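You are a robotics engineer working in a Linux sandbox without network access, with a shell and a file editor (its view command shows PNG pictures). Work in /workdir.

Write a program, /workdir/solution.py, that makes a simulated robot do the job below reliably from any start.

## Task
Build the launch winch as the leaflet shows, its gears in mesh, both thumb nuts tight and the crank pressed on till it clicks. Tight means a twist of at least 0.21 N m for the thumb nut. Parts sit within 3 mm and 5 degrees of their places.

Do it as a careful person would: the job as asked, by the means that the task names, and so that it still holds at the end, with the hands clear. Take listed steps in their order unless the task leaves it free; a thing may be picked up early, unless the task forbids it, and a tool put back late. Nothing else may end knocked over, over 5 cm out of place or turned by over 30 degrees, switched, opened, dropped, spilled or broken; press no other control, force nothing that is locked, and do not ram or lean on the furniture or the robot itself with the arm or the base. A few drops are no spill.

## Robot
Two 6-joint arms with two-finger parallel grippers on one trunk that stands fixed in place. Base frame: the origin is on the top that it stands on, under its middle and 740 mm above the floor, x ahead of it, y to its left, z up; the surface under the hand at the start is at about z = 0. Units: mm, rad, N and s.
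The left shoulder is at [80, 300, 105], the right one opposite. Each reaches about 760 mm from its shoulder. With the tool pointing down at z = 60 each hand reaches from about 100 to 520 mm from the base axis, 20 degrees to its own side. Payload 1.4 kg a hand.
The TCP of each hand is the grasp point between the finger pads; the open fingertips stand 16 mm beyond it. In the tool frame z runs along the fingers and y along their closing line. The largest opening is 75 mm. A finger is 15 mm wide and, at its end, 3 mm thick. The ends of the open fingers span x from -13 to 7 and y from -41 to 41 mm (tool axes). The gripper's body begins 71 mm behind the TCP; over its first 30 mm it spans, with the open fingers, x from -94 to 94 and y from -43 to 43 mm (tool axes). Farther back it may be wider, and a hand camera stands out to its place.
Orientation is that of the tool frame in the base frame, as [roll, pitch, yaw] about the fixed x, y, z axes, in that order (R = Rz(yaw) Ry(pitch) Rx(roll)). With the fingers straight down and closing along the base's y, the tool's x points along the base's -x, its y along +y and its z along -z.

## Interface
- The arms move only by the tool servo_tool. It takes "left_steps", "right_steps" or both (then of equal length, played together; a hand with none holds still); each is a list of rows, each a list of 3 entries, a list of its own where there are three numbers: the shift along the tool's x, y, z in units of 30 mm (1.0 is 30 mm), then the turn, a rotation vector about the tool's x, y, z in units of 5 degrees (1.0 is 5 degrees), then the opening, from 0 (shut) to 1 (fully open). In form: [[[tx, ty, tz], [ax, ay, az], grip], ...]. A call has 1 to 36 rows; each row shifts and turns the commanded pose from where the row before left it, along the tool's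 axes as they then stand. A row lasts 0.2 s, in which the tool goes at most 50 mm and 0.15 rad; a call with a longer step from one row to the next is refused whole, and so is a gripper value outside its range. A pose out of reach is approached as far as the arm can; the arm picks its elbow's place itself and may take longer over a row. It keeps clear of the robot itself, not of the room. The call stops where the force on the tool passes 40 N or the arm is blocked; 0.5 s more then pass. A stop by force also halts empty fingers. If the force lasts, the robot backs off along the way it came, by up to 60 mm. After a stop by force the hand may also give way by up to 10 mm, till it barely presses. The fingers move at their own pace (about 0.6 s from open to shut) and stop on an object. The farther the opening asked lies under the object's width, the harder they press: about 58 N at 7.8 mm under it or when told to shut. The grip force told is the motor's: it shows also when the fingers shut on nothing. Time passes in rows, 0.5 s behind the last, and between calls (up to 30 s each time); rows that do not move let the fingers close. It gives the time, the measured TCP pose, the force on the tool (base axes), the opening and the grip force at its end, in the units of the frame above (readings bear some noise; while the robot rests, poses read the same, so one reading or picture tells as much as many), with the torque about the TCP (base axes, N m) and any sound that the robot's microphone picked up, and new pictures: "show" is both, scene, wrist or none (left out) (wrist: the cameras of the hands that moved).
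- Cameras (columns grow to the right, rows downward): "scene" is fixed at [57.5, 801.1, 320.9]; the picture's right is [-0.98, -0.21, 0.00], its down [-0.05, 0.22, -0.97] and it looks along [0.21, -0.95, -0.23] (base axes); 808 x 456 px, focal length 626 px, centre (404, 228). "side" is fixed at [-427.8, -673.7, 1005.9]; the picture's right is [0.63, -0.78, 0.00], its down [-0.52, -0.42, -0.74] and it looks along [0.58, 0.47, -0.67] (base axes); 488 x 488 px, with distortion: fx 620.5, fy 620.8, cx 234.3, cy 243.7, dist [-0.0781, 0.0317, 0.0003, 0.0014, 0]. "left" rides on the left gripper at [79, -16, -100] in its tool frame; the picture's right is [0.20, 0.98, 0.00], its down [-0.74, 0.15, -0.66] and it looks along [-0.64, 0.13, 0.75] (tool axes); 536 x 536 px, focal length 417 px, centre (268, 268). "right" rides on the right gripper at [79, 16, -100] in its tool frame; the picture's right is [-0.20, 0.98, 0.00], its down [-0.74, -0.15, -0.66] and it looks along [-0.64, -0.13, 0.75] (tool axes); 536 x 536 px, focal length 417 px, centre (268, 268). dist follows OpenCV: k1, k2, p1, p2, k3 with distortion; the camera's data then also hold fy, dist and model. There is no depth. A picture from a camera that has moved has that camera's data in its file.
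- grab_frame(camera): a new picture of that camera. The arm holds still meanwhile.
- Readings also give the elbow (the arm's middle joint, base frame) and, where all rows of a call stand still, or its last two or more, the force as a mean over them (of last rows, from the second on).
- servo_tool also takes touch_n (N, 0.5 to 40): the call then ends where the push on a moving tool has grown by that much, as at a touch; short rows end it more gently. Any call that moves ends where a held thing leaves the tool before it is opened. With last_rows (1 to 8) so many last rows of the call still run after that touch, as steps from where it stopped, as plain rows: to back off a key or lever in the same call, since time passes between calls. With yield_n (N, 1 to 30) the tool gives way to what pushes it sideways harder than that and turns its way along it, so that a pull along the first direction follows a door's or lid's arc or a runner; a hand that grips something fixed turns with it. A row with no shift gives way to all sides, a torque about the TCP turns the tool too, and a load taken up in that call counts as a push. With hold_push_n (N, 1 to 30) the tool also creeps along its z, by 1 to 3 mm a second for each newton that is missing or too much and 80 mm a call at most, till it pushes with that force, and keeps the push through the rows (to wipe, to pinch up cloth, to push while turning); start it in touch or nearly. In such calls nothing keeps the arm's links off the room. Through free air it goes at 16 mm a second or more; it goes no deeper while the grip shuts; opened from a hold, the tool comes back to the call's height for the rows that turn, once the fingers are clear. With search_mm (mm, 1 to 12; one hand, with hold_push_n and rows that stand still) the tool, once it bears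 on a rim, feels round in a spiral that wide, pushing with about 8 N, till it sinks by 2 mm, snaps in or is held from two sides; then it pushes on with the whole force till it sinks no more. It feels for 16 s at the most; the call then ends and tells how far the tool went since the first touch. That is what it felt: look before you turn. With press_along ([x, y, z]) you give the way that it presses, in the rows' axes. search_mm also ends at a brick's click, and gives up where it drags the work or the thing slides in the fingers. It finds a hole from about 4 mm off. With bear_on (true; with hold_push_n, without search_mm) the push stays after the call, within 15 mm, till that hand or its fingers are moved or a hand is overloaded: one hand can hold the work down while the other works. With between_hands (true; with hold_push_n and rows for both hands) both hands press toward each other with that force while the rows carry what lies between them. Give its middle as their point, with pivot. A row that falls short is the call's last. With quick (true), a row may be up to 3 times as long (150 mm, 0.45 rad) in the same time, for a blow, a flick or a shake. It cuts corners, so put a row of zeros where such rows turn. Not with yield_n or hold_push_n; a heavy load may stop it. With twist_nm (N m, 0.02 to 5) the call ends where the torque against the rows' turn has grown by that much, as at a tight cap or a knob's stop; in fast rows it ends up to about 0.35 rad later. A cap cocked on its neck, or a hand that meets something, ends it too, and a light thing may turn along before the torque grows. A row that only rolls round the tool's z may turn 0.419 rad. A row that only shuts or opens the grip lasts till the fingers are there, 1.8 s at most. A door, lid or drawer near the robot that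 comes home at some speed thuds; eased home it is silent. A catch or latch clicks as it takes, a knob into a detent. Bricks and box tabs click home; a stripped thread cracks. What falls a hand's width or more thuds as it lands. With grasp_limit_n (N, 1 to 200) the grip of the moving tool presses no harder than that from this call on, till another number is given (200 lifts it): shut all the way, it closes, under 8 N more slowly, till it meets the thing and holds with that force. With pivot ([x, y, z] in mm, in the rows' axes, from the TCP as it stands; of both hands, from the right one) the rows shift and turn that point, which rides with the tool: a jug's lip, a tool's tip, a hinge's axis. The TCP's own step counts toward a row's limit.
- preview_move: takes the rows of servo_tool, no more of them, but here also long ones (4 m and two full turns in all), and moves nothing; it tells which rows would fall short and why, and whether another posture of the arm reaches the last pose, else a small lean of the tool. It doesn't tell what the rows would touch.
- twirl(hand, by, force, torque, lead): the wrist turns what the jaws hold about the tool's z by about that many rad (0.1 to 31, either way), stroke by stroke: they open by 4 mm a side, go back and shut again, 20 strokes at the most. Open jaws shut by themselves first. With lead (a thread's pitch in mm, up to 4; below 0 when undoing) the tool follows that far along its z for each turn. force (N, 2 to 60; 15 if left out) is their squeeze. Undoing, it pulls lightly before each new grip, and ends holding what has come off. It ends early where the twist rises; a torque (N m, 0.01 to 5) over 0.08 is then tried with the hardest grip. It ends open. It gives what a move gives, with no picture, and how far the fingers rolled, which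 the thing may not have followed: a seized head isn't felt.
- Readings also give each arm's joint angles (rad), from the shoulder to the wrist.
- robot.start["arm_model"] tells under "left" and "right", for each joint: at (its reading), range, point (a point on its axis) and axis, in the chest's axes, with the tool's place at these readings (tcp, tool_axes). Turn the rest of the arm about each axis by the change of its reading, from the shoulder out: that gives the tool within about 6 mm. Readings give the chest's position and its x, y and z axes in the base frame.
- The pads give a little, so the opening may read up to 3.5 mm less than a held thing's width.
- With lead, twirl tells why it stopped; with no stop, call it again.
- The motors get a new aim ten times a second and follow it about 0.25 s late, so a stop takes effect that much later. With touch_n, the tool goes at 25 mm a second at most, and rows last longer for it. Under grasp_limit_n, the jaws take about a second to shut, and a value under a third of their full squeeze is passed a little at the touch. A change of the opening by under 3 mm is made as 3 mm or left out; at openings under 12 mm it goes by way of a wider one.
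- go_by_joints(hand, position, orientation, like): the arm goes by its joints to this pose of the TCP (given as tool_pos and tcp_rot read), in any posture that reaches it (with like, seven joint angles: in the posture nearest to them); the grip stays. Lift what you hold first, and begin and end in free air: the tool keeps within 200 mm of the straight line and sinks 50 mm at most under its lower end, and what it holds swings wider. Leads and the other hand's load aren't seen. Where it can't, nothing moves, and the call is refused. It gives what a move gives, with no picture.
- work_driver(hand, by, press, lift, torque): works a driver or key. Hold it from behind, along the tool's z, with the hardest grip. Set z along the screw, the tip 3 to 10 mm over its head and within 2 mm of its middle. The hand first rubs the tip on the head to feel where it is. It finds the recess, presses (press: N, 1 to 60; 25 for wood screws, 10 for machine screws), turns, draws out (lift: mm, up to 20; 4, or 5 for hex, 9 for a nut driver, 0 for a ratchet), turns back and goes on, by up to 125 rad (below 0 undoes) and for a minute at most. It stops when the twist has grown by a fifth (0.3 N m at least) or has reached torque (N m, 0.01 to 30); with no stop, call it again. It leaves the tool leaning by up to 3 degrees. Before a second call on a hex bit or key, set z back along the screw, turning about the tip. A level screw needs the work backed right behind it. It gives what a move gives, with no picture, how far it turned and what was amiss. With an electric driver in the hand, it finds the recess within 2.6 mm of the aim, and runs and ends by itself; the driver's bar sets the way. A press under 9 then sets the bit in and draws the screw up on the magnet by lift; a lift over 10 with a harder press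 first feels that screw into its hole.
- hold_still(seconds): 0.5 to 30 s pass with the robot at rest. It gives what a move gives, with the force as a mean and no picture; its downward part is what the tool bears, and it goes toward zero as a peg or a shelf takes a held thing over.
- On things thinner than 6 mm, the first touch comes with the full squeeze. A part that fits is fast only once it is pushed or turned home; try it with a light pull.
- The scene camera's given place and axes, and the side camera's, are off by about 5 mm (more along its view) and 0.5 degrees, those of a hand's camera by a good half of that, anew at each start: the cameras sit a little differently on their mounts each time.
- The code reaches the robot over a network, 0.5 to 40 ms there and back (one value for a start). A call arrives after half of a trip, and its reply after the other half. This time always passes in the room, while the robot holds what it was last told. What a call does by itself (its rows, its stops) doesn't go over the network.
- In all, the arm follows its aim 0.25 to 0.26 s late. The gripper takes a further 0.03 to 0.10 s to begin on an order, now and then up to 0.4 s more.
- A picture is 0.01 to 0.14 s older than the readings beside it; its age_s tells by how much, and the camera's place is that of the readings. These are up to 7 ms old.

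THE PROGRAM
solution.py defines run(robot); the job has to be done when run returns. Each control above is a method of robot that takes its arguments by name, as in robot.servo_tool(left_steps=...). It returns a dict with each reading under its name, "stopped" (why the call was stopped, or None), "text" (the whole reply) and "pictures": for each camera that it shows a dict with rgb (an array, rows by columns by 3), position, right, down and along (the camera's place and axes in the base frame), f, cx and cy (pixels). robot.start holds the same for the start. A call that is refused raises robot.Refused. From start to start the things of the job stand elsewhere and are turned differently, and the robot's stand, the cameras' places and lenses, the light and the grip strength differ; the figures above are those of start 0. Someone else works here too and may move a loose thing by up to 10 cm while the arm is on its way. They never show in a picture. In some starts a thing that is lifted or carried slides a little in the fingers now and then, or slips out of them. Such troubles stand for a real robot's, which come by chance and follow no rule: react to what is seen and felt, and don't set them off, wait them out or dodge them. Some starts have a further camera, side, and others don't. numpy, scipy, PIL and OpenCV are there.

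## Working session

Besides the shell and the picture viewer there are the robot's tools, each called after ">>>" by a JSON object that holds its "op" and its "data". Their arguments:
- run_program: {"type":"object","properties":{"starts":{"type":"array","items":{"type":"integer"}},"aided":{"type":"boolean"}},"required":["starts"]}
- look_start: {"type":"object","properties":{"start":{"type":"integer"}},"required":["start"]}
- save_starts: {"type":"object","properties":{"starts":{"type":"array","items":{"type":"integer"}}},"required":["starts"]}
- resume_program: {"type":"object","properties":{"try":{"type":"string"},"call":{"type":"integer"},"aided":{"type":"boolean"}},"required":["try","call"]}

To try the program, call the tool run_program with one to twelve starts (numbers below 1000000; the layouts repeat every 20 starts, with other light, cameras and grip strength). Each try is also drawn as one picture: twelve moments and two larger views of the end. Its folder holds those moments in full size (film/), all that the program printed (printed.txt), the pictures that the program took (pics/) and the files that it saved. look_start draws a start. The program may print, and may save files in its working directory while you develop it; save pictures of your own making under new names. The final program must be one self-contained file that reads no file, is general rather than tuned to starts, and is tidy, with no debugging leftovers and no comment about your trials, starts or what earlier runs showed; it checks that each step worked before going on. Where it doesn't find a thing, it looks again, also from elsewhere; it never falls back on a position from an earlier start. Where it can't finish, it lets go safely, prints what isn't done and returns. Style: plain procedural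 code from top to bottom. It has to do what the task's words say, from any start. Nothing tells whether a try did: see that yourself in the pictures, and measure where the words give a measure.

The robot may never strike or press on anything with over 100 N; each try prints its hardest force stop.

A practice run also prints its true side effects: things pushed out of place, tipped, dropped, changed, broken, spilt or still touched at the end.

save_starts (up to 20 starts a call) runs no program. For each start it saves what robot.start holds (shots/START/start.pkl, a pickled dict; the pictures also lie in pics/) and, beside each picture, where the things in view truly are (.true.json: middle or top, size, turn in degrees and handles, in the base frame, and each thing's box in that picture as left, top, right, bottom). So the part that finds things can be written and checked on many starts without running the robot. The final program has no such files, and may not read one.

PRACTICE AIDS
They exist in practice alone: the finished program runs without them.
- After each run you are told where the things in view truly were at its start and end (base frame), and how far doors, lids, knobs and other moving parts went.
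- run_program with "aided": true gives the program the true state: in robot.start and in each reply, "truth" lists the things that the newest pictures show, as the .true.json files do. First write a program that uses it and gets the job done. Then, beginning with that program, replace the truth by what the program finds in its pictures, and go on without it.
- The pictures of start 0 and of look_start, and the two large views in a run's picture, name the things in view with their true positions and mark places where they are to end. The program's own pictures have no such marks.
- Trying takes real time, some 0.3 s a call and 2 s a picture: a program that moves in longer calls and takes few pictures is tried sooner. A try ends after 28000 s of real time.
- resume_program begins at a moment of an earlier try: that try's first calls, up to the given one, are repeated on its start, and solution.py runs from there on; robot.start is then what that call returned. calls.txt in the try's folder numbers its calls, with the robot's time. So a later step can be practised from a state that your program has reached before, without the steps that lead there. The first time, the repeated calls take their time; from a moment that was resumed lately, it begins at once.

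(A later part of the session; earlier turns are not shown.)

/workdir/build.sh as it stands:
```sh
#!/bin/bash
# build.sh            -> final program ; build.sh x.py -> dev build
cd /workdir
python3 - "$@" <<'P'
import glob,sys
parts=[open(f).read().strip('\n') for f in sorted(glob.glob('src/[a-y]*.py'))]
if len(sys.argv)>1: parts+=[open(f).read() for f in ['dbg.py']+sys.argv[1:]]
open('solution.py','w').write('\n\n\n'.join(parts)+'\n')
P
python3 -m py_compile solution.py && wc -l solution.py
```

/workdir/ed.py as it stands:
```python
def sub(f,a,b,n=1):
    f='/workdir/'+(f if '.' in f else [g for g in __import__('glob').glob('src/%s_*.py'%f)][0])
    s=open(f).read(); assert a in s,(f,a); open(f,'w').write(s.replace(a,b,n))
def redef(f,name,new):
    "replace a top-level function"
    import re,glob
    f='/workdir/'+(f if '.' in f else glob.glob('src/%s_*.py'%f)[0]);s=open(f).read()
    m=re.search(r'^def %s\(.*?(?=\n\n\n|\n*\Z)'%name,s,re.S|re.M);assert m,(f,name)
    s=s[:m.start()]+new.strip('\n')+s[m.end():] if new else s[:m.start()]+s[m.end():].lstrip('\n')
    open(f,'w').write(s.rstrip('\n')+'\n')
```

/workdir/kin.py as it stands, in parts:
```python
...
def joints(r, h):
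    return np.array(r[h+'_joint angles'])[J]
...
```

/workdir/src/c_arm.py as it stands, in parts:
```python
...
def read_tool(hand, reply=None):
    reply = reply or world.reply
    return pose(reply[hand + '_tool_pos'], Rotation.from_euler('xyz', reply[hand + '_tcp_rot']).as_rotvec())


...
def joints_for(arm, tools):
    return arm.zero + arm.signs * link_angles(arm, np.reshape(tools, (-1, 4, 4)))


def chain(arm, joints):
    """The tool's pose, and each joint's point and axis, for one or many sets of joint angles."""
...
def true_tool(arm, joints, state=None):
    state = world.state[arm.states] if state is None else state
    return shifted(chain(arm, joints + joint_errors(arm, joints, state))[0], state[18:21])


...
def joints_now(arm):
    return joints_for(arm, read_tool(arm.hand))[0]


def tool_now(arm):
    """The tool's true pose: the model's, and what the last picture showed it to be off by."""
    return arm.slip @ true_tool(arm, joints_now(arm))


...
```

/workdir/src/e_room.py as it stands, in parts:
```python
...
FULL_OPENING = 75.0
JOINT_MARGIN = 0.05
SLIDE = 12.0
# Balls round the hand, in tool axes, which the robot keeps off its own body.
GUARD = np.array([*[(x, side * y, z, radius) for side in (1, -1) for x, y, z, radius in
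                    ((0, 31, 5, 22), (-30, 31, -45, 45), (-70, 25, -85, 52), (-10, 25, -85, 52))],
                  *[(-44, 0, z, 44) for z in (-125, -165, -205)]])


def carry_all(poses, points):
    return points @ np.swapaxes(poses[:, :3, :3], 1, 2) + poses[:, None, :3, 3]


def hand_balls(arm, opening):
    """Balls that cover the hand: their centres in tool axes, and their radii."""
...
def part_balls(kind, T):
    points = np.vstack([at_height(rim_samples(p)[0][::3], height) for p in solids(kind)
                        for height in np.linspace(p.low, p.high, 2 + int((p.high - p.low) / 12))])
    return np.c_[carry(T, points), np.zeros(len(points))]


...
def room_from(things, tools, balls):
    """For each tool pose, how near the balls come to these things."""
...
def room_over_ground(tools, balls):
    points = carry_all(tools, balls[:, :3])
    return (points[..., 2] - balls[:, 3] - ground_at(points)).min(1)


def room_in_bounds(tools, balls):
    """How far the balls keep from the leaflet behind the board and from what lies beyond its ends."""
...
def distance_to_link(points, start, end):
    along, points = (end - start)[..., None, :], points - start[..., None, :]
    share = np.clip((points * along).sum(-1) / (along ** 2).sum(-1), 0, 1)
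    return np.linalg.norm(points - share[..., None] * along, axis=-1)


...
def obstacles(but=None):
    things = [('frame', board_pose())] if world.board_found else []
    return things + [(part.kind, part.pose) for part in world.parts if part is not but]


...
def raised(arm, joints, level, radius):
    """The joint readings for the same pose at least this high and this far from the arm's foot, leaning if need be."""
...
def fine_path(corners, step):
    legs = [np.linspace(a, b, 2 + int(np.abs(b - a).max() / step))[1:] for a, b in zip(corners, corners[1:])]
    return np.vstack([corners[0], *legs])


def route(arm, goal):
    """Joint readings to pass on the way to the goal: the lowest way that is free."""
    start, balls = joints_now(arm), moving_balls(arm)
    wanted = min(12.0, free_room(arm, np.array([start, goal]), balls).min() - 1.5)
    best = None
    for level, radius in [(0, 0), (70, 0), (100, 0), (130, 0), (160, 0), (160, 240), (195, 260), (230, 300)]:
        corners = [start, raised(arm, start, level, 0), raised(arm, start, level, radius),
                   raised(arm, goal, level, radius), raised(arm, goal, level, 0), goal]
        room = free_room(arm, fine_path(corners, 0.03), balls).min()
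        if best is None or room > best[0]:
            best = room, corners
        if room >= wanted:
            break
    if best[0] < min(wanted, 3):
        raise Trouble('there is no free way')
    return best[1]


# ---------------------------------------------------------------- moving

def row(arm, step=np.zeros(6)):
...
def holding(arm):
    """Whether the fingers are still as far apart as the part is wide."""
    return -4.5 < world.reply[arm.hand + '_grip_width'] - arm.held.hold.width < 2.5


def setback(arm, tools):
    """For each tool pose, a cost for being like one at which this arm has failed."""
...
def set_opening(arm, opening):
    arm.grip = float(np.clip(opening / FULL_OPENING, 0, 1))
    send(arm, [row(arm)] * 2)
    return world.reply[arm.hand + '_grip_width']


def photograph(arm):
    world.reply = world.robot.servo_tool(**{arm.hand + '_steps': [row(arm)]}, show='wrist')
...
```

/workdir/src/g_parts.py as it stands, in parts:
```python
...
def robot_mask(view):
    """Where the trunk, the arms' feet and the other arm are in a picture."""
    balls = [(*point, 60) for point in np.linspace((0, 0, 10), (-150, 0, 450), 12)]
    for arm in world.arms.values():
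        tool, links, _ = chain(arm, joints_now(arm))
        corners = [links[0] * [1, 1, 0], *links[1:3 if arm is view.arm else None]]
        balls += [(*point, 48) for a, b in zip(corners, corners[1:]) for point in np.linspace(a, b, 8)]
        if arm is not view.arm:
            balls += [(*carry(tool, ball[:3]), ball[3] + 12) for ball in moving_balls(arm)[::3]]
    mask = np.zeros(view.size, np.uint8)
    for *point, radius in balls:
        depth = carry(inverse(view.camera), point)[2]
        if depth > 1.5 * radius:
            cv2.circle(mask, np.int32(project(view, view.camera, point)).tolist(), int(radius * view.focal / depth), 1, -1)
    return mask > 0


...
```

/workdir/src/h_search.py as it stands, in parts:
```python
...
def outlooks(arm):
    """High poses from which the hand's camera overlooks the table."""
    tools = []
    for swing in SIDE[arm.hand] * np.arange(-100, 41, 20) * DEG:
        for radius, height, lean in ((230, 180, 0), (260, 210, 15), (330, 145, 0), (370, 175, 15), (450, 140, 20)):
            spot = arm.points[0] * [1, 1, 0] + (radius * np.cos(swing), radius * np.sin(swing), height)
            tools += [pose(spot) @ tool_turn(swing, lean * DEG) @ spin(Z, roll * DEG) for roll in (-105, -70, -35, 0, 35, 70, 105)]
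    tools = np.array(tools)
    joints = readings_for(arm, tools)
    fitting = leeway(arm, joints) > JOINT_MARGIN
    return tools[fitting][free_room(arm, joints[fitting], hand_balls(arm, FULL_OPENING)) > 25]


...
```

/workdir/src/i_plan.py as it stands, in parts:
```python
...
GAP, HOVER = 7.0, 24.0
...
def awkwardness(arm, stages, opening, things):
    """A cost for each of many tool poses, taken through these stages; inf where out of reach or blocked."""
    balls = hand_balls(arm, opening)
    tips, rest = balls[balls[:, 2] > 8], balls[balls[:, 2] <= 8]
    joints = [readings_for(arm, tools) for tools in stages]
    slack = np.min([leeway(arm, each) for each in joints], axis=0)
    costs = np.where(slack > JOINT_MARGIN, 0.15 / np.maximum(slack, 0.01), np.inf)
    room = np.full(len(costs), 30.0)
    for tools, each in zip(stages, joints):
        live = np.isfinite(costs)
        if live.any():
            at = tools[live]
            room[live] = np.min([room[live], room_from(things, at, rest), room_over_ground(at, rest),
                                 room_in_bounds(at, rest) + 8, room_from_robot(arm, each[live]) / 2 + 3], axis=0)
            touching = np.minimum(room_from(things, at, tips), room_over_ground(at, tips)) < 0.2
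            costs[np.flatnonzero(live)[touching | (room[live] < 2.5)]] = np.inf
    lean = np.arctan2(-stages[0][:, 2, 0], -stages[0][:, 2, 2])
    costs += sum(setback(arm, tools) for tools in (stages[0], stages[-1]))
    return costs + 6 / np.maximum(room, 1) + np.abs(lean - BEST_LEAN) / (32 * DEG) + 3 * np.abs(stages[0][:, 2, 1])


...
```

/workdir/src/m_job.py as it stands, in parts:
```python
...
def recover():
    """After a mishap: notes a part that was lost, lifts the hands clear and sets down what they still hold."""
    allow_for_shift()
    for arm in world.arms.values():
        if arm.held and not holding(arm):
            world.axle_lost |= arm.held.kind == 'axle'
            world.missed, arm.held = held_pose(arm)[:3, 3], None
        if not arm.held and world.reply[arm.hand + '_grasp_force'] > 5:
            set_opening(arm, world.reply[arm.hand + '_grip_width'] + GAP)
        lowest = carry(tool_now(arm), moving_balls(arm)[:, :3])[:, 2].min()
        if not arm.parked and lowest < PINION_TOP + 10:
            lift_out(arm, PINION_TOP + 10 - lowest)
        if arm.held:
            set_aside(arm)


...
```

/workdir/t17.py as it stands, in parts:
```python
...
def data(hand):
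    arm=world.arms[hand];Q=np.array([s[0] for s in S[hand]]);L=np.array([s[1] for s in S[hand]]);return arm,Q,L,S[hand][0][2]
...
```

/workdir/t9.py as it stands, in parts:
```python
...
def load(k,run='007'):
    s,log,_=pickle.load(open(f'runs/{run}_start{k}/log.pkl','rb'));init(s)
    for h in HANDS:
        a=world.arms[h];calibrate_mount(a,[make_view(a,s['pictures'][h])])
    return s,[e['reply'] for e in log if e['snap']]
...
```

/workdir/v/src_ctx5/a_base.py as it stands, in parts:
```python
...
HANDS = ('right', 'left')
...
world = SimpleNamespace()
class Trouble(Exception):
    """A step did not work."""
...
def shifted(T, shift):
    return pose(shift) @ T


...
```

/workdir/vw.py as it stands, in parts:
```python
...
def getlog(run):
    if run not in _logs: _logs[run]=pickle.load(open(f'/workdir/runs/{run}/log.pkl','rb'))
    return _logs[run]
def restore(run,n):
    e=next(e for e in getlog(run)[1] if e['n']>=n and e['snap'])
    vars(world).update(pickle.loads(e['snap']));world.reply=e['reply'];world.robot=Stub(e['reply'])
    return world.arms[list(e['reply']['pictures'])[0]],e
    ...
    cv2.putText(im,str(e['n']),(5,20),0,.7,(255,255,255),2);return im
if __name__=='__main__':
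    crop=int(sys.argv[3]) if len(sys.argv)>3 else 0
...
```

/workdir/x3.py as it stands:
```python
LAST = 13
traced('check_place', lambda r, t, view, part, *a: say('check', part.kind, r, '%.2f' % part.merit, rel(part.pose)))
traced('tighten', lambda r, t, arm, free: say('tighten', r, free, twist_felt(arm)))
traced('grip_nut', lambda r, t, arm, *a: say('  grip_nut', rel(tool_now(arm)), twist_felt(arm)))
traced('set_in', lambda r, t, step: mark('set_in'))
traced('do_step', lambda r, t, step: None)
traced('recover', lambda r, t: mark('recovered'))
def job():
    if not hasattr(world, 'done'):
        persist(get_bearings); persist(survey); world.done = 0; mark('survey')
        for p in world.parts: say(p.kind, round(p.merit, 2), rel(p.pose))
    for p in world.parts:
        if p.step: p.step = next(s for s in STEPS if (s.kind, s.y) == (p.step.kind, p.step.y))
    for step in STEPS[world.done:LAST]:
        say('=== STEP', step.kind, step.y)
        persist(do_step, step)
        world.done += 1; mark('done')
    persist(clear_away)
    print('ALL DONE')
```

```bash
cd /workdir && export OMP_NUM_THREADS=1; ./tr 015_start19 150 163 170; grep -n -A16 "def room_from_robot" v/src_ctx5/e_room.py; head -c 1200 x7.py; head -c 600 t16.py; ls runs | tail -22 | tr '\n' ' '
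```

```text
#150 look r pic 57 reg tool [0.3 58.7 97.0 | -0.3 16.2 yaw -87.3]
#150 check pinion True 0.94 [0.0 56.7 13.3 | -0.1 -0.5 yaw 89.9]
#150 === STEP short spacer -23.0
#150 plan short spacer [-70.0 -180.7 8.2 | -0.0 -0.0 yaw -0.3] right cost 3.5 lean 8
#151 follow r [-71.4 -179.9 65.5 | 7.0 -3.9 yaw 150.7] miss 3.3 F[0.4 1.3 0.5] w47.5
#152 look r pic 58 NOREG tool [-70.9 -181.0 68.9 | 7.0 -3.8 yaw 151.1]
#152 plan short spacer [-70.2 -180.9 8.6 | -0.0 0.0 yaw 0.2] right cost 2.4 lean 8
#153 glide err [-0.81 -0.61 0.69] 0.2deg F[0.4 -0.3 0.7] w31.5
#154 feel 4 9 err [0.15 0.68 0.12] 0.2deg F[-0.3 -1.2 1.1] w31.5
#155 feel 4 9 err [0.45 -0.22 0.11] 0.5deg F[-0.1 -0.5 0.5] w31.5
#156 feel 4 9 TOUCH err [-0.69 0.43 1.28] 0.2deg F[0.6 0.5 3.5] w31.5
#157 glide err [0.5 0.16 -0.82] 0.1deg F[0. -1.3 -1.3] w31.5
#158 opening 0 F[1. 0.2 -0.5] w17.2
#159 look r pic 59 NOREG held 0.58 [-69.0 -180.7 13.4 | -0.7 0.2 yaw 0.3]
#160 glide err [-0.21 -0.38 -1.28] 0.2deg [-69.3 -181.1 30.1 | -0.6 0.2 yaw 0.2] F[0.3 0.1 -1.3] w17.2
#161 glide err [-0.42 0.14 0.67] 0.1deg [-69.7 -181.0 52.8 | -0.7 0.2 yaw 0.3] F[-0.3 0.1 -1.5] w17.2
#161 ! bring the short spacer cannot be set down as it is held
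#161 ! set_in the short spacer cannot be set down as it is held
79:def room_from_robot(arm, joints):
80-    """How far the arm is from where the robot stops it to keep clear of itself, and its wrist from the table."""
81-    tools, links, _ = chain(arm, joints)
82-    balls = np.vstack([GUARD, np.r_[arm.mount[:3, 3] - 12 * arm.mount[:3, 2], 23]])
83-    hand = carry_all(tools, balls[:, :3])
84-    forearm = np.swapaxes(np.linspace(links[:, 2], links[:, 3], 5)[1:], 0, 1)
85-    whole, radii = np.concatenate([hand, forearm, links[:, 4:5]], 1), np.r_[balls[:, 3], 53, 53, 53, 63, 63]
86-    foot, other_foot = arm.points[0] * [1, 1, 0], arm.points[0] * [1, -1, 0]
87-    room = [distance_to_link(hand, *link) - balls[:, 3] - radius for *link, radius in
88-            ((links[:, 1], links[:, 2], 40), (foot, foot + 39 * Z, 79), (other_foot, other_foot + 39 * Z, 79))]
89-    room += [distance_to_link(whole, *link) - radii - radius for *link, radius in
90-             ((0 * Z, 65 * Z, 35), (0 * Z, 450 * Z - 135 * X, 29), (other_foot + 100 * Z, other_foot + 370 * Z, 40))]
91-    return np.hstack(room + [links[:, 3:5, 2] - 90]).min(1)
92-
93-
94-def obstacles(but=None):
95-    things = [('frame', board_pose())] if world.board_found else []
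def job():
    rng=np.random.default_rng(int(world.reply['left_tool_pos'][2]*10));D=[]
    for hand in HANDS:
        arm=world.arms[hand];other=[a for a in world.arms.values() if a is not arm][0]
        park(other);s=SIDE[hand]
        follow(arm,pose((290,s*100,150))@tool_turn(-s*0.7,0.1))
        n=0
        while n<330:
            p=np.array([rng.uniform(-60,260),s*rng.uniform(-380,420),rng.uniform(20,220)])
            T=pose(p)@tool_turn(rng.uniform(0,6.3),rng.uniform(-40,45)*DEG)
            q=joints_for(arm,T)[0]
            if not leeway(arm,q)>0.06: continue
            if room_from_robot(arm,q[None],hand_balls(arm,40))[0]>90 and np.linalg.norm((p-other.points[0])[:2])>200: continue
            n+=1
            Q=np.linspace(joints_now(arm),q,21);P=chain(arm,Q)[0]
            rows=[row(arm,offset(a,b)) for a,b in zip(P,P[1:])]
            try: r=world.robot.robot.preview_move(**{hand+'_steps':rows})
            except Exception as e: say(e);continue
            D.append((hand,Q,joints_now(other),{k:v for k,v in r.items() if k!='truth'}))
    pickle.dump(D,open('prev.pkl','wb'));mark('end')
# registration statistics over logged pictures
from vw import *
import dev
src=open('src/d_vision.py').read()
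i=src.index('def register(');exec(src[i:].replace("    if found <","    LAST[:]=[found,change @ np.linalg.solve(doubt, change),reaches[0],[len(s[2]) for s in sights(T)]]\n    if found <"),vars(dev));dev.LAST=LAST=[]
for a in sys.argv[1:]:
    run,_,r=a.partition(':');lo,hi=map(int,r.split('-')) if r else (0,9999);F=[]
    for e in getlog(run)[1]:
        if e['snap'] and lo<=e['n']<=hi:
            arm,_=restore(run,e['n'])
            if not world.board_found:continue
            if a008_start6 009_start0 009_start1 009_start12 010_start12 011_start12 012_start12 013_start12 014_start12 015_start10 015_start13 015_start14 015_start17 015_start19 015_start2 015_start3 015_start4 015_start5 015_start7 015_start8 015_start9 016_start4 
```

```bash
cd /workdir && export OMP_NUM_THREADS=1; cat > t26.py <<'E'
from vw import *
def terms(arm,joints):
    tools, links, _ = chain(arm, joints)
    balls = np.vstack([GUARD, np.r_[arm.mount[:3, 3] - 12 * arm.mount[:3, 2], 23]])
    hand = carry_all(tools, balls[:, :3])
    forearm = np.swapaxes(np.linspace(links[:, 2], links[:, 3], 5)[1:], 0, 1)
    whole, radii = np.concatenate([hand, forearm, links[:, 4:5]], 1), np.r_[balls[:, 3], 53, 53, 53, 63, 63]
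    foot, other_foot = arm.points[0] * [1, 1, 0], arm.points[0] * [1, -1, 0]
    room = [distance_to_link(hand, *link) - balls[:, 3] - radius for *link, radius in
            ((links[:, 1], links[:, 2], 40), (foot, foot + 39 * Z, 79), (other_foot, other_foot + 39 * Z, 79))]
    room += [distance_to_link(whole, *link) - radii - radius for *link, radius in
             ((0 * Z, 65 * Z, 35), (0 * Z, 450 * Z - 135 * X, 29), (other_foot + 100 * Z, other_foot + 370 * Z, 40))]
    return room+[links[:, 3:5, 2] - 90]
if __name__=='__main__':
  for run in sys.argv[1:]:
    _,log,marks=getlog(run);restore(run,1);out=[]
    for e in log:
        for h in HANDS:
            if h+'_steps' in e['args']:
                arm=world.arms[h];q=joints_for(arm,read_tool(h,e['reply']))
                T=terms(arm,q);m=[t.min() for t in T];k=int(np.argmin(m))
                if m[k]<0: out.append((e['n'],h[0],round(m[k],1),k,int(T[k].argmin()),e['reply']['right_grip_width' if h=='right' else 'left_grip_width'],(e['reply']['stopped'] or '')[:30],np.round(read_tool(h,e['reply'])[:3,3])))
    print(run);[print('  ',*o) for o in out[:14]]
    _logs=sys.modules['vw']._logs;_logs.clear()
E
python3 t26.py 015_start19 015_start10 015_start4 015_start17 015_start7 2>&1 | cut -c1-150; ls runs/016_start4; ls -la t2[0-4].py; grep -l prev.pkl t*.py
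```

```text
015_start19
   151 r -7.5 0 7 47.5  [ 165. -289.   72.]
   152 r -7.0 0 7 47.5  [ 166. -289.   72.]
   153 r -17.0 0 7 31.5  [ 164. -289.   56.]
   154 r -22.4 0 7 31.5  [ 165. -287.   39.]
   155 r -24.0 0 7 31.5  [ 165. -288.   31.]
   156 r -25.6 0 7 31.5 stopped in row 4 (right hand): [ 164. -288.   28.]
   157 r -25.1 0 7 31.5  [ 165. -288.   30.]
   158 r -25.0 0 7 17.2  [ 165. -288.   30.]
   159 r -25.0 0 7 17.2  [ 165. -287.   30.]
   160 r -20.7 0 7 17.2  [ 165. -288.   47.]
   161 r -10.2 0 7 17.2  [ 164. -288.   70.]
   162 r -2.6 1 4 17.2  [ 165. -288.   85.]
   211 r -14.6 0 1 48.3  [ 180. -338.   70.]
   212 r -14.1 0 1 48.3  [ 180. -338.   70.]
015_start10
   135 l -9.1 4 5 45.5  [ 27.  49. 140.]
   136 l -9.3 4 5 45.5  [ 26.  50. 139.]
   137 l -9.3 4 5 45.5  [ 26.  50. 139.]
   138 l -9.2 4 5 45.5  [ 26.  50. 139.]
   139 l -9.2 4 5 45.5  [ 26.  50. 139.]
   140 l -9.2 4 5 45.5  [ 26.  50. 139.]
015_start4
   164 r -17.9 5 2 46.1  [124. 201. 107.]
   165 r -19.3 5 2 46.1  [123. 203. 107.]
   166 r -20.8 5 2 46.1  [124. 207. 124.]
   167 r -20.8 5 2 46.1  [124. 207. 124.]
   168 r -20.8 5 2 46.1  [124. 207. 124.]
   169 r -20.8 5 2 46.1  [124. 207. 124.]
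   170 r -20.8 5 2 46.1  [124. 207. 124.]
   171 r -20.8 5 2 46.1  [124. 207. 124.]
   172 r -20.8 5 2 46.1  [124. 207. 124.]
015_start17
015_start7
calls.txt
film
film.png
log.pkl
pics
prev.pkl
printed.txt
solution.py
trace.txt
-rw-r--r-- 1 agent agent 742 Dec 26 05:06 t20.py
-rw-r--r-- 1 agent agent 609 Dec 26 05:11 t21.py
-rw-r--r-- 1 agent agent 681 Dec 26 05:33 t22.py
-rw-r--r-- 1 agent agent 814 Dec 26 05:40 t23.py
-rw-r--r-- 1 agent agent 779 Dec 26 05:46 t24.py
t17.py
```

```bash
cd /workdir && export OMP_NUM_THREADS=1; cat t17.py | cut -c1-220; python3 - <<'E'
import pickle,collections,re
D=pickle.load(open('runs/016_start4/prev.pkl','rb'))
print(len(D)); print({k:v for k,v in D[0][3].items() if k!='pictures'}.keys())
c=collections.Counter()
for h,Q,o,r in D:
    t=r['text']; 
    c[re.sub(r'[-\d.]+','#',t)[:0]+'|'.join(sorted(set(re.findall(r'(?:would|too close|near)[^.;\n]{0,90}',re.sub(r'[-\d.]+','#',t)))))]+=1
for k,v in c.most_common(12): print(v,k[:250])
E
```

```text
from vw import *
import re
at_mark('016_start4',4)
D=pickle.load(open('runs/016_start4/prev.pkl','rb'))
S={h:[] for h in HANDS}
for hand,Q,qo,r in D:
    m=re.search(r'row (\d+): ([^;]*);',r['text']);k=int(m.group(1)) if m else 21
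    S[hand]+=[(Q[i],0,qo) for i in range(max(k-6,1),k)]
    if m:S[hand].append((Q[k],1 if 'body' in m.group(2) else 2,qo))
def data(hand):
    arm=world.arms[hand];Q=np.array([s[0] for s in S[hand]]);L=np.array([s[1] for s in S[hand]]);return arm,Q,L,S[hand][0][2]
if __name__=='__main__':
  for hand in HANDS:
    arm,Q,L,qo=data(hand);room=room_from_robot(arm,Q,hand_balls(arm,75))
    print(hand,'ok',np.percentile(room[L==0],[0,1,5,25,50]),'fail',np.percentile(room[L==1],[0,25,50,75,95,100]),'other',room[L==2])
    T,links,_=chain(arm,Q)
    for i in np.flatnonzero((L>0)&(room>25))[:22]:print(L[i],'%.0f'%room[i],T[i,:3,3].round(),'z',T[i,:3,2],'x',T[i,:3,0],'wrist',links[i,3].round(),links[i,5].round())
660
dict_keys(['stopped', 'text', 'every row is in reach'])
358 
51 would fall short: row #, #, # (row #: the arm would meet the robot's body
50 would fall short: row #, #, #, # (row #: the arm would meet the robot's body
41 would fall short: row #, #, #, #, # (row #: the arm would meet the robot's body
40 would fall short: row #, # (row #: the arm would meet the robot's body
39 would fall short: row #, #, #, #, #, # (row #: the arm would meet the robot's body
31 would fall short: row # (row #: the arm would meet the robot's body
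13 would fall short: row #, #, #, #, #, #, # (row #: the arm would meet the robot's body
11 would fall short: row #, #, #, #, #, #, #, # (row #: the arm would meet the robot's body
7 would fall short: row #, #, #, #, #, #, #, #, #, # (row #: the arm would meet the robot's body
3 would fall short: row #, #, #, #, #, #, #, #, # (row #: the arm would meet the robot's body
3 would fall short: row #, # (row #: the arm would meet the other arm
```

```bash
cd /workdir && export OMP_NUM_THREADS=1; cat > t27.py <<'E'
from t17 import *
from t26 import terms
for hand in HANDS:
    arm,Q,L,qo=data(hand);T=terms(arm,Q);M=np.array([t.min(1) for t in T]).T
    print(hand,(L==0).sum(),(L==1).sum())
    for k in range(M.shape[1]):
        oth=np.delete(M,k,1).min(1)
        only=(L==1)&(oth>0)&(M[:,k]<oth)
        print(' term',k,'ok pct',np.percentile(M[L==0,k],[0,.5,1,2,5]).round(),'only',only.sum(),np.sort(M[only,k]).round()[-14:])
    for k in (0,1):
        for b in range(T[k].shape[1]):
            oth=np.delete(M,k,1).min(1); only=(L==1)&(oth>0)&(T[k].argmin(1)==b)&(M[:,k]<oth)
            print('   t',k,'ball',b,'ok min',np.sort(T[k][L==0,b])[:5].round(),'fails',np.sort(T[k][only,b]).round()[-8:])
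E
python3 t27.py | cut -c1-170
```

```text
right 1980 152
 term 0 ok pct [-18.  -7.  -4.  -0.   9.] only 30 [-6. -5. -5. -4. -3. -2. -1. -0. -0.  1.  2.  3.  5.  6.]
 term 1 ok pct [-45.  -6.   0.   6.  19.] only 10 [-18. -13.  -9.  -7.  -6.  -3.  -3.   1.  15.  22.]
 term 2 ok pct [-15.  11.  18.  38.  65.] only 2 [-3. 11.]
 term 3 ok pct [-19.  -3.   2.   6.  17.] only 16 [-11.  -9.  -9.  -7.  -7.  -6.  -5.  -5.  -4.  -2.  -2.  -0.   1.   2.]
 term 4 ok pct [-33. -10.  -5.   4.  13.] only 38 [-4. -4. -2. -1. -1. -1. -0.  1.  1.  2.  2.  3.  6.  6.]
 term 5 ok pct [-21.  -3.   6.  27.  55.] only 1 [-16.]
 term 6 ok pct [13. 52. 59. 72. 96.] only 0 []
   t 0 ball 0 ok min [-1. -0.  3.  4.  4.] fails [-10.  -0.]
   t 0 ball 1 ok min [-5. -0.  0.  1.  1.] fails []
   t 0 ball 2 ok min [-1.  7.  8. 10. 11.] fails [-5.  3.]
   t 0 ball 3 ok min [-1.  2.  4.  4.  5.] fails [-7.  1.]
   t 0 ball 4 ok min [ 2.  5.  5.  9. 11.] fails [-7.]
   t 0 ball 5 ok min [-8. -3.  1.  1.  2.] fails [-17.]
   t 0 ball 6 ok min [ 5.  8. 13. 20. 20.] fails [-2.]
   t 0 ball 7 ok min [-18.  -9.  -7.  -1.  -0.] fails [-8. -1.]
   t 0 ball 8 ok min [41. 41. 49. 49. 51.] fails []
   t 0 ball 9 ok min [52. 53. 59. 64. 65.] fails []
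   t 0 ball 10 ok min [51. 65. 69. 79. 80.] fails []
   t 0 ball 11 ok min [-14. -13. -12. -11. -11.] fails [-6. -5. -4. -3. -0.  2.  5.  6.]
   t 1 ball 0 ok min [-14. -14. -10.  -8.  -7.] fails [22.]
   t 1 ball 1 ok min [-6. -5. -3. -3.  1.] fails []
   t 1 ball 2 ok min [-7.  8. 12. 13. 24.] fails []
   t 1 ball 3 ok min [10. 11. 11. 13. 13.] fails []
   t 1 ball 4 ok min [-45. -28. -10.  -7.  -6.] fails [-18. -13.  -7.  -6.  -3.  -3.   1.  15.]
   t 1 ball 5 ok min [-15.  -2.   1.   3.   5.] fails [-9.]
   t 1 ball 6 ok min [11. 13. 29. 29. 33.] fails []
   t 1 ball 7 ok min [-2.  7. 13. 14. 19.] fails []
   t 1 ball 8 ok min [44. 57. 58. 61. 61.] fails []
   t 1 ball 9 ok min [65. 70. 79. 80. 84.] fails []
   t 1 ball 10 ok min [ 77.  92.  92. 106. 107.] fails []
   t 1 ball 11 ok min [ 2.  6. 12. 17. 19.] fails []
left 1980 139
 term 0 ok pct [-15.  -8.  -4.   2.   9.] only 30 [-4. -4. -4. -4. -3. -3. -3. -3. -2. -1. -1.  5.  6. 13.]
 term 1 ok pct [-22.  -6.  -0.   7.  20.] only 7 [-20. -10.   3.   4.   9.  11.  22.]
 term 2 ok pct [-5. 22. 28. 50. 78.] only 2 [13. 15.]
 term 3 ok pct [-20.  -4.   0.   7.  19.] only 22 [-11. -10. -10.  -8.  -8.  -8.  -6.  -5.  -5.  -4.  -3.  -2.  -1.   1.]
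 term 4 ok pct [-26.  -9.  -4.   2.  13.] only 38 [-5. -4. -3. -3. -2. -1. -1. -1. -0. -0. -0.  2.  2.  8.]
 term 5 ok pct [-9. 14. 24. 43. 69.] only 0 []
 term 6 ok pct [18. 56. 65. 76. 97.] only 0 []
   t 0 ball 0 ok min [-6.  3.  4.  5.  5.] fails []
   t 0 ball 1 ok min [-12.  -5.  -5.   0.   1.] fails []
   t 0 ball 2 ok min [ 5.  9. 12. 16. 16.] fails [-6. -3. -2.]
   t 0 ball 3 ok min [-15. -15. -12.  -9.  -3.] fails []
   t 0 ball 4 ok min [-4.  5.  8.  9.  9.] fails []
   t 0 ball 5 ok min [-10.  -9.   2.   2.   3.] fails []
   t 0 ball 6 ok min [ 2.  3. 11. 11. 16.] fails [-1.]
   t 0 ball 7 ok min [-4. -3.  6.  7.  7.] fails [-4.  6.]
   t 0 ball 8 ok min [21. 33. 40. 45. 46.] fails []
   t 0 ball 9 ok min [27. 41. 46. 56. 61.] fails []
   t 0 ball 10 ok min [43. 57. 59. 71. 73.] fails []
   t 0 ball 11 ok min [-14.  -9.  -8.  -8.  -7.] fails [-4. -4. -3. -3. -3. -1.  5. 13.]
   t 1 ball 0 ok min [-22. -13. -11.  -9.  -6.] fails [-10.   3.   9.  22.]
   t 1 ball 1 ok min [-2.  1.  8. 12. 12.] fails []
   t 1 ball 2 ok min [26. 34. 34. 37. 38.] fails []
   t 1 ball 3 ok min [-20.  -7.   4.   5.   6.] fails []
   t 1 ball 4 ok min [-14. -11.  -7.  -7.  -7.] fails [-20.  11.]
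   t 1 ball 5 ok min [-2.  3. 10. 11. 12.] fails []
   t 1 ball 6 ok min [13. 18. 21. 23. 26.] fails [4.]
   t 1 ball 7 ok min [12. 13. 20. 22. 22.] fails []
   t 1 ball 8 ok min [36. 50. 59. 64. 67.] fails []
   t 1 ball 9 ok min [51. 66. 71. 81. 83.] fails []
   t 1 ball 10 ok min [ 73.  89.  91. 104. 105.] fails []
   t 1 ball 11 ok min [-4.  3.  4.  8. 13.] fails []
```

```bash
cd /workdir && export OMP_NUM_THREADS=1; python3 - <<'E'
from ed import *
sub('e','''# Balls round the hand, in tool axes, which the robot keeps off its own body.
GUARD = np.array([*[(x, side * y, z, radius) for side in (1, -1) for x, y, z, radius in
                    ((0, 31, 5, 22), (-30, 31, -45, 45), (-70, 25, -85, 52), (-10, 25, -85, 52))],
                  *[(-44, 0, z, 44) for z in (-125, -165, -205)]])
''','')
redef('e','room_from_robot','''
def guard_balls(arm, opening):
    """Balls round the hand, in tool axes, which the robot keeps off its own body."""
    finger, camera = opening / 2 - 6.5, arm.mount[:3, 3] - 12 * arm.mount[:3, 2]
    pairs = ((0, finger, 5, 22), (-30, finger, -45, 45), (-70, 25, -85, 52))
    return np.array([*[(x, side * y, z, radius) for side in (1, -1) for x, y, z, radius in pairs],
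                     (-10, 15 * np.sign(camera[1]), -85, 55), *[(-44, 0, z, 44) for z in (-125, -165, -205)], (*camera, 23)])


def room_from_robot(arm, joints, opening):
    """About how far the arm is from where the robot stops it to keep clear of itself, and its wrist from the table."""
    (tools, links, _), balls = chain(arm, joints), guard_balls(arm, opening)
    hand = carry_all(tools, balls[:, :3])
    forearm = np.swapaxes(np.linspace(links[:, 2], links[:, 3], 5)[1:], 0, 1)
    whole, radii = np.concatenate([hand, forearm, links[:, 4:5]], 1), np.r_[balls[:, 3], 53, 53, 53, 63, 63]
    foot, other_foot = arm.points[0] * [1, 1, 0], arm.points[0] * [1, -1, 0]
    room = [distance_to_link(hand, *link) - balls[:, 3] - radius for *link, radius in
            ((links[:, 1], links[:, 2], 40), (foot, foot + 39 * Z, 79), (other_foot, other_foot + 39 * Z, 79))]
    room += [distance_to_link(whole, *link) - radii - radius for *link, radius in
             ((0 * Z, 65 * Z, 35), (0 * Z, 450 * Z - 135 * X, 29), (other_foot + 100 * Z, other_foot + 370 * Z, 40))]
    return np.hstack(room + [links[:, 3:5, 2] - 90]).min(1)
''')
redef('e','free_room','''
def free_room(arm, joints, opening=FULL_OPENING):
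    """For each of these joint readings, how near the hand and its load come to anything."""
    tools, balls = true_tool(arm, joints), moving_balls(arm, opening)
    guarded = np.interp(room_from_robot(arm, joints, opening), (-100, TIGHTEST, 10, 100), (-40, 3, 12, 100))
    return np.min([room_from(obstacles(), tools, balls), room_over_ground(tools, balls),
                   room_in_bounds(tools, balls) + 10, guarded], axis=0)
''')
redef('e','moving_balls','''
def opening_of(arm):
    return world.reply[arm.hand + '_grip_width']


def moving_balls(arm, opening):
    """Balls that cover the hand and its load, also were that to slide down somewhat."""
    balls = hand_balls(arm, opening)
    if not arm.held:
        return balls
    slid = shifted(arm.held.pose, -SLIDE * tool_now(arm)[2, :3])
    return np.vstack([part_balls(arm.held.kind, slid), part_balls(arm.held.kind, arm.held.pose), balls])
''')
redef('e','route','''
def route(arm, goal):
    """Joint readings to pass on the way to the goal: the lowest way that is free."""
    start, best = joints_now(arm), None
    opening = opening_of(arm) if arm.held else max(opening_of(arm), arm.grip * FULL_OPENING)
    for level, radius in [(0, 0), (70, 0), (100, 0), (130, 0), (160, 0), (160, 240), (195, 260), (230, 300)]:
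        corners = [start, raised(arm, start, level, 0), raised(arm, start, level, radius),
                   raised(arm, goal, level, radius), raised(arm, goal, level, 0), goal]
        path = fine_path(corners, 0.03)
        room = free_room(arm, path, opening)
        gone, left = (12 * np.abs(path - end).max(1) for end in (start, goal))
        spare = (room - np.minimum(np.minimum(room[0] + gone, room[-1] + left) - 1.5, 12)).min()
        if room.min() > min(room[0] - 1.5, room[-1] - 1.5, 3) and (best is None or spare > best[0]):
            best = spare, corners
        if spare >= 0:
            break
    if best is None:
        raise Trouble('there is no free way')
    return best[1]
''')
sub('e','SLIDE = 12.0\n','SLIDE = 12.0\nTIGHTEST = -14.0\n')
sub('e',"return -4.5 < world.reply[arm.hand + '_grip_width'] - arm.held.hold.width < 2.5","return -4.5 < opening_of(arm) - arm.held.hold.width < 2.5")
sub('e',"    return world.reply[arm.hand + '_grip_width']\n\n\ndef photograph","    return opening_of(arm)\n\n\ndef photograph")
sub('m',"set_opening(arm, world.reply[arm.hand + '_grip_width'] + GAP)","set_opening(arm, opening_of(arm) + GAP)")
sub('m',"moving_balls(arm)","moving_balls(arm, opening_of(arm))")
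sub('g',"moving_balls(arm)","moving_balls(arm, opening_of(arm))")
sub('h',"free_room(arm, joints[fitting], hand_balls(arm, FULL_OPENING))","free_room(arm, joints[fitting])",2)
sub('i','''    room = np.full(len(costs), 30.0)
    for tools''','''    room, guard = np.full((2, len(costs)), 30.0)
    for tools''')
sub('i','''                                 room_in_bounds(at, rest) + 8, room_from_robot(arm, each[live]) / 2 + 3], axis=0)
''','''                                 room_in_bounds(at, rest) + 8], axis=0)
            guard[live] = np.minimum(guard[live], room_from_robot(arm, each[live], opening))
''')
sub('i','touching | (room[live] < 2.5)]]','touching | (room[live] < 2.5) | (guard[live] < TIGHTEST)]]')
sub('i',"    costs += sum(setback(arm, tools) for tools in (stages[0], stages[-1]))","    costs += sum(setback(arm, tools) for tools in (stages[0], stages[-1])) + np.maximum(20 - guard, 0) ** 2 / 200")
E
grep -n "grip_width\|moving_balls\|free_room\|room_from_robot" src/*.py | cut -c1-150; cat dev.py | head -12; cat > t27.py <<'E'
from t17 import *
for hand in HANDS:
    arm,Q,L,qo=data(hand);room=room_from_robot(arm,Q,75)
    print(hand,'ok',np.percentile(room[L==0],[0,1,5,25,50]).round(),'fail',np.percentile(room[L==1],[0,10,25,50,75,95,100]).round())
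E
python3 t27.py; time python3 t12.py | cut -c1-200
```

```text
src/d_vision.py:55:                           opening=world.reply[arm.hand + '_grip_width'], rgb=cv2.GaussianBlur(rgb, (0, 0), 0.8),
src/e_room.py:84:def room_from_robot(arm, joints, opening):
src/e_room.py:103:def free_room(arm, joints, opening=FULL_OPENING):
src/e_room.py:105:    tools, balls = true_tool(arm, joints), moving_balls(arm, opening)
src/e_room.py:106:    guarded = np.interp(room_from_robot(arm, joints, opening), (-100, TIGHTEST, 10, 100), (-40, 3, 12, 100))
src/e_room.py:112:    return world.reply[arm.hand + '_grip_width']
src/e_room.py:115:def moving_balls(arm, opening):
src/e_room.py:148:        room = free_room(arm, path, opening)
src/g_parts.py:65:            balls += [(*carry(tool, ball[:3]), ball[3] + 12) for ball in moving_balls(arm, opening_of(arm))[::3]]
src/h_search.py:17:    return tools[fitting][free_room(arm, joints[fitting]) > 25]
src/h_search.py:116:        for tool, room in zip(tools[fitting], free_room(arm, joints[fitting]) if fitting.any() else ()):
src/i_plan.py:83:            guard[live] = np.minimum(guard[live], room_from_robot(arm, each[live], opening))
src/m_job.py:109:        lowest = carry(tool_now(arm), moving_balls(arm, opening_of(arm))[:, :3])[:, 2].min()
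import glob,pickle,os,json,time
for _f in sorted(glob.glob('/workdir/src/[a-y]*.py')): exec(compile(open(_f).read(),_f,'exec'))
np.set_printoptions(suppress=True,linewidth=200,precision=2)
def init(start,board=None):
    world.reply=start;world.parts=[];world.pictures=0;world.board_found=board is not None
    world.state=np.zeros(2*ARM_STATES+4);world.doubt=np.diag(np.r_[ARM_DOUBT,ARM_DOUBT,30,30,.5,5*DEG]**2)
    if board is not None: world.state[-4:-2]=board
    world.arms={h:make_arm(start,h) for h in HANDS}
def overlay(view,items,s=2,crop=None,rot=True,raw=None):
    im=cv2.resize(np.uint8(np.clip(view.tones**2-4,0,255))[:,:,::-1],None,fx=s,fy=s,interpolation=cv2.INTER_CUBIC)
    for kind,T in items:
        P,W=visible_edges(view,view.camera,kind,T,[o for o in items if o[1] is not T])
right ok [-45. -10.  -0.  20.  41.] fail [-62. -23. -15.  -8.  -3.   4.  22.]
left ok [-24.  -9.   1.  22.  42.] fail [-41. -22. -16.  -8.  -3.   6.  22.]
0 [285.0, -60.0] 5s tall ? | crank l26/7.0
1 [285.0, -160.0] 11s crank r14>t90>r-10/6.8
2 [285.0, -160.0] 6s crank l34/6.3
3 [285.0, -160.0] 6s crank l-18/8.2
4 [285.0, -60.0] 14s crank l8>t90>l-10/5.7
5 [285.0, -60.0] 6s crank r42/6.7
6 [285.0, 140.0] 6s crank l-10/8.9
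7 [285.0, -260.0] 6s crank l-10/6.7
8 [285.0, -160.0] 7s crank r42/6.1
9 [285.0, -160.0] 6s green? | crank r42/6.1
10 [235. -60.] 6s crank l10/9.6
11 [285.0, -10.0] 6s crank l34/5.8
12 [285.0, -60.0] 6s crank l18/6.3
13 [285.0, -160.0] 14s crank r8>t90>r42/6.5
14 [285.0, -160.0] 15s crank r8>t90>r42/6.6
15 [285.0, -60.0] 6s crank l16/2.1
16 [285.0, -10.0] 14s crank l16>t90>l34/5.8
17 [ 235. -160.] 7s crank l26/5.9
18 [285.0, -10.0] 15s crank r8>t90>r-10/6.0
19 [235.0, -110.0] 9s short r8/5.1 | crank l26/5.9
real	1m25.626s
user	2m49.524s
sys	0m0.144s
```

```bash
cd /workdir && python3 - <<'E'
from ed import *
sub('e',"(12 * np.abs(path - end).max(1)","(25 * np.abs(path - end).max(1)")
E
./build.sh x3.py
```

```text
2456 solution.py
```

>>> {"op": "run_program", "data": {"starts": [22,33,39], "aided": true}}

```text
start 22: the program ran to its end; ended at 1479 s after 790 calls; force stops 0; side effects: none; picture: runs/017_start22/film.png
truly, at the start (base frame, mm): steel axle middle [225.0, 90.0, 44.0], turned -90.0 degrees; steel axle middle [225.0, 54.0, 44.0], turned -90.0 degrees; steel axle middle [225.0, 18.0, 44.0], turned -90.0 degrees; pinion shaft middle [179.0, 81.0, 51.0], turned 66.0 degrees; short spacer middle [306.0, -412.0, 14.0], turned -165.0 degrees; tall spacer middle [216.0, -420.0, 18.0], turned 113.0 degrees; double gear middle [363.0, -464.0, 32.0], turned -3.0 degrees; double gear middle [316.0, 169.0, 25.0], turned 18.0 degrees; drum gear middle [434.0, -377.0, 23.0], turned -138.0 degrees; bridge plate middle [408.0, -160.0, 23.0], turned -90.0 degrees; thumb nut middle [455.0, -59.0, 16.0], turned -158.0 degrees; thumb nut middle [285.0, -464.0, 16.0], turned 57.0 degrees; winch crank middle [337.0, 6.0, 19.0], turned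 178.0 degrees; duster middle [281.0, 364.0, 18.0], its own corners [[375.0, 416.0, 5.0], [372.0, 329.0, 10.0], [190.0, 357.0, 1.0], [243.0, 450.0, 1.0]], 25% lying open; winch board middle [320.0, -160.0, 11.0], turned -90.0 degrees; winch frame middle [285.0, -160.0, 51.0], turned -90.0 degrees
truly, at the end (base frame, mm): steel axle middle [285.0, -223.0, 48.0], turned -85.0 degrees; steel axle middle [285.0, -183.0, 48.0], turned -119.0 degrees; steel axle middle [285.0, -143.0, 48.0], turned -74.0 degrees; pinion shaft middle [285.0, -103.0, 55.0], turned 30.0 degrees; short spacer middle [285.0, -183.0, 32.0], turned -68.0 degrees; tall spacer middle [285.0, -223.0, 36.0], turned -35.0 degrees; double gear middle [285.0, -143.0, 50.0], turned -39.0 degrees; double gear middle [285.0, -183.0, 54.0], turned -99.0 degrees; drum gear middle [285.0, -223.0, 59.0], turned -22.0 degrees; bridge plate middle [285.0, -161.0, 77.0], turned -90.0 degrees; thumb nut middle [285.0, -55.0, 88.0], turned 168.0 degrees; thumb nut middle [285.0, -265.0, 88.0], turned -139.0 degrees; winch crank middle [287.0, -94.0, 103.0], turned 77.0 degrees; duster middle [281.0, 364.0, 18.0], its own corners [[375.0, 416.0, 5.0], [372.0, 329.0, 10.0], [190.0, 357.0, 1.0], [243.0, 450.0, 1.0]], 25% lying open; teal t-shirt middle [293.0, -661.0, 32.0], its own corners (two of the hem, then the upper outer ends) [[214.0, -665.0, 1.0], [286.0, -657.0, 1.0], [342.0, -759.0, 1.0], [238.0, -584.0, 1.0]], the middle of its top edge [377.0, -683.0, 5.0], 21% lying open; winch frame middle [285.0, -160.0, 51.0], turned -90.0 degrees
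Trying again: the arm was stopped: stopped in row 15 (right hand): the held thing left the tool; the commanded pose is now the measured one.
ALL DONE
real 1536 calls 790 clock 1479

start 33: the program ran to its end; ended at 1415 s after 828 calls; force stops 0; side effects: none; picture: runs/017_start33/film.png
truly, at the start (base frame, mm): steel axle middle [225.0, 90.0, 44.0], turned -90.0 degrees; steel axle middle [225.0, 54.0, 44.0], turned -90.0 degrees; steel axle middle [225.0, 18.0, 44.0], turned -90.0 degrees; pinion shaft middle [53.0, 87.0, 42.0], turned -63.0 degrees; short spacer middle [239.0, -392.0, 14.0], turned -67.0 degrees; tall spacer middle [301.0, -409.0, 18.0], turned 170.0 degrees; double gear middle [467.0, -453.0, 32.0], turned -24.0 degrees; double gear middle [303.0, 104.0, 27.0], turned -40.0 degrees; drum gear middle [349.0, -339.0, 23.0], turned -173.0 degrees; bridge plate middle [408.0, -160.0, 23.0], turned -90.0 degrees; thumb nut middle [334.0, -10.0, 16.0], turned 78.0 degrees; thumb nut middle [250.0, -458.0, 16.0], turned 148.0 degrees; winch crank middle [359.0, -227.0, 19.0], turned -120.0 degrees; duster middle [281.0, 364.0, 18.0], its own corners [[375.0, 416.0, 5.0], [372.0, 329.0, 10.0], [190.0, 357.0, 1.0], [243.0, 450.0, 1.0]], 25% lying open; winch board middle [320.0, -160.0, 11.0], turned -90.0 degrees; winch frame middle [285.0, -160.0, 51.0], turned -90.0 degrees
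truly, at the end (base frame, mm): steel axle middle [285.0, -223.0, 48.0], turned -91.0 degrees; steel axle middle [285.0, -183.0, 48.0], turned -118.0 degrees; steel axle middle [285.0, -143.0, 48.0], turned -46.0 degrees; pinion shaft middle [285.0, -103.0, 55.0], turned -147.0 degrees; short spacer middle [285.0, -183.0, 32.0], turned 36.0 degrees; tall spacer middle [285.0, -223.0, 36.0], turned -156.0 degrees; double gear middle [285.0, -143.0, 50.0], turned -14.0 degrees; double gear middle [285.0, -183.0, 54.0], turned -72.0 degrees; drum gear middle [285.0, -223.0, 59.0], turned -111.0 degrees; bridge plate middle [286.0, -160.0, 77.0], turned -90.0 degrees; thumb nut middle [285.0, -55.0, 88.0], turned 2.0 degrees; thumb nut middle [285.0, -265.0, 88.0], turned -161.0 degrees; winch crank middle [290.0, -94.0, 103.0], turned 62.0 degrees; duster middle [281.0, 364.0, 18.0], its own corners [[375.0, 416.0, 5.0], [372.0, 329.0, 10.0], [190.0, 357.0, 1.0], [243.0, 450.0, 1.0]], 25% lying open; teal t-shirt middle [293.0, -661.0, 32.0], its own corners (two of the hem, then the upper outer ends) [[214.0, -665.0, 1.0], [286.0, -657.0, 1.0], [342.0, -759.0, 1.0], [238.0, -584.0, 1.0]], the middle of its top edge [377.0, -683.0, 5.0], 21% lying open; winch frame middle [285.0, -160.0, 51.0], turned -90.0 degrees
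Trying again: the nut is not to be seen on its stud.
ALL DONE
real 1571 calls 828 clock 1415

start 39: the program ran to its end; ended at 1797 s after 1060 calls; force stops 0; side effects: none; picture: runs/017_start39/film.png
truly, at the start (base frame, mm): steel axle middle [175.0, 140.0, 44.0], turned -90.0 degrees; steel axle middle [175.0, 104.0, 44.0], turned -90.0 degrees; steel axle middle [175.0, 68.0, 44.0], turned -90.0 degrees; pinion shaft middle [71.0, 126.0, 42.0], turned 178.0 degrees; short spacer middle [165.0, -288.0, 14.0], turned -90.0 degrees; tall spacer middle [183.0, -330.0, 18.0], turned -114.0 degrees; double gear middle [314.0, -438.0, 30.0], turned 102.0 degrees; double gear middle [307.0, 159.0, 27.0], turned 100.0 degrees; drum gear middle [250.0, -290.0, 23.0], turned -80.0 degrees; bridge plate middle [358.0, -110.0, 23.0], turned -90.0 degrees; thumb nut middle [213.0, 55.0, 16.0], turned 123.0 degrees; thumb nut middle [243.0, -407.0, 16.0], turned -43.0 degrees; winch crank middle [334.0, 57.0, 19.0], turned -134.0 degrees; duster middle [231.0, 414.0, 18.0], its own corners [[325.0, 466.0, 5.0], [322.0, 379.0, 10.0], [140.0, 407.0, 1.0], [193.0, 500.0, 1.0]], 25% lying open; winch board middle [270.0, -110.0, 11.0], turned -90.0 degrees; winch frame middle [235.0, -110.0, 51.0], turned -90.0 degrees
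truly, at the end (base frame, mm): steel axle middle [236.0, -174.0, 48.0], turned -105.0 degrees; steel axle middle [236.0, -133.0, 48.0], turned -119.0 degrees; steel axle middle [236.0, -93.0, 48.0], turned -75.0 degrees; pinion shaft middle [236.0, -53.0, 55.0], turned -118.0 degrees; short spacer middle [236.0, -134.0, 32.0], turned -3.0 degrees; tall spacer middle [236.0, -174.0, 36.0], turned 35.0 degrees; double gear middle [236.0, -94.0, 50.0], turned 179.0 degrees; double gear middle [236.0, -133.0, 54.0], turned 116.0 degrees; drum gear middle [236.0, -174.0, 59.0], turned 27.0 degrees; bridge plate middle [236.0, -110.0, 77.0], turned -90.0 degrees; thumb nut middle [236.0, -5.0, 88.0], turned -102.0 degrees; thumb nut middle [235.0, -215.0, 88.0], turned -97.0 degrees; winch crank middle [196.0, 75.0, 30.0], turned 161.0 degrees; winch frame middle [236.0, -110.0, 51.0], turned -90.0 degrees; winch board middle [270.0, -110.0, 11.0], turned -90.0 degrees; teal t-shirt middle [243.0, -611.0, 32.0], its own corners (two of the hem, then the upper outer ends) [[164.0, -615.0, 1.0], [236.0, -607.0, 1.0], [292.0, -709.0, 1.0], [188.0, -534.0, 1.0]], the middle of its top edge [327.0, -633.0, 5.0], 21% lying open
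Trying again: the axle is not where it was.
Trying again: the short spacer is not where it was.
Trying again: the short spacer is not where it was.
Trying again: the nut is not to be seen on its stud.
Trying again: the crank does not go home.
Trying again: the arm was stopped: stopped in row 36 (left hand): the held thing left the tool; the commanded pose is now the measured one.
Trying again: the crank does not go in.
Trying again: the crank is not where it was.
Trying again: the crank has not stayed in its place.
Trying again: the crank is not where it was.
Trying again: the crank does not go in.
Trying again: the arm was stopped: stopped in row 11 (left hand): the held thing left the tool; the commanded pose is now the measured one.
st):
  File "solution.py", line 2430, in run
    job()
    ~~~^^
  File "solution.py", line 2452, in job
    persist(do_step, step)
    ~~~~~~~^^^^^^^^^^^^^^^
  File "solution.py", line 2314, in persist
    raise Trouble('there were too many mishaps')
<run_path>.Trouble: there were too many mishaps

real 2127 calls 1060 clock 1797
```

```bash
cd /workdir; for r in 22 33 39; do grep -n "HEARD\|STEP crank\|STEP nut\|tighten\|  ! " runs/017_start$r/trace.txt | cut -d: -f2- | cut -c1-110 | grep -v "set_in\|do_step"; echo; done
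```

```text
#105    HEARD heard: thud stopped in row 15 (right hand): the held thing l
#105   ! follow the arm was stopped: stopped in row 15 (right hand): the held thing left the tool; the command
#105   ! bring the arm was stopped: stopped in row 15 (right hand): the held thing left the tool; the commande
#440 === STEP nut 105.0
#564 tighten True 0.05 0.51
#566 === STEP nut -105.0
#732 tighten True 0.04 0.52
#734 === STEP crank 57.0
#788    HEARD heard: snap stopped in row 13 (right hand): the force on the

#401 === STEP nut 105.0
#585 tighten True 0.04 0.55
#587 === STEP nut -105.0
#725 tighten True 0.05 0.52
#727 === STEP crank 57.0
#826    HEARD heard: snap stopped in row 14 (right hand): the force on the

#35   ! pick_up the axle is not where it was
#174   ! pick_up the short spacer is not where it was
#180   ! pick_up the short spacer is not where it was
#395 === STEP nut 105.0
#547 tighten True 0.04 0.5
#549 === STEP nut -105.0
#723 tighten True 0.04 0.53
#725 === STEP crank 57.0
#829   ! slide_home the crank does not go home
#833   ! follow the arm was stopped: stopped in row 36 (left hand): the held thing left the tool; the commande
#833   ! bring the arm was stopped: stopped in row 36 (left hand): the held thing left the tool; the commanded
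#833   ! put_down the arm was stopped: stopped in row 36 (left hand): the held thing left the tool; the comman
#833   ! recover the arm was stopped: stopped in row 36 (left hand): the held thing left the tool; the command
#916   ! engage the crank does not go in
#929   ! pick_up the crank is not where it was
#970   ! pick_up the crank is not where it was
#1056   ! engage the crank does not go in
#1060   ! follow the arm was stopped: stopped in row 11 (left hand): the held thing left the tool; the command
#1060   ! bring the arm was stopped: stopped in row 11 (left hand): the held thing left the tool; the commande
#1060   ! put_down the arm was stopped: stopped in row 11 (left hand): the held thing left the tool; the comma
#1060   ! recover the arm was stopped: stopped in row 11 (left hand): the held thing left the tool; the comman
```

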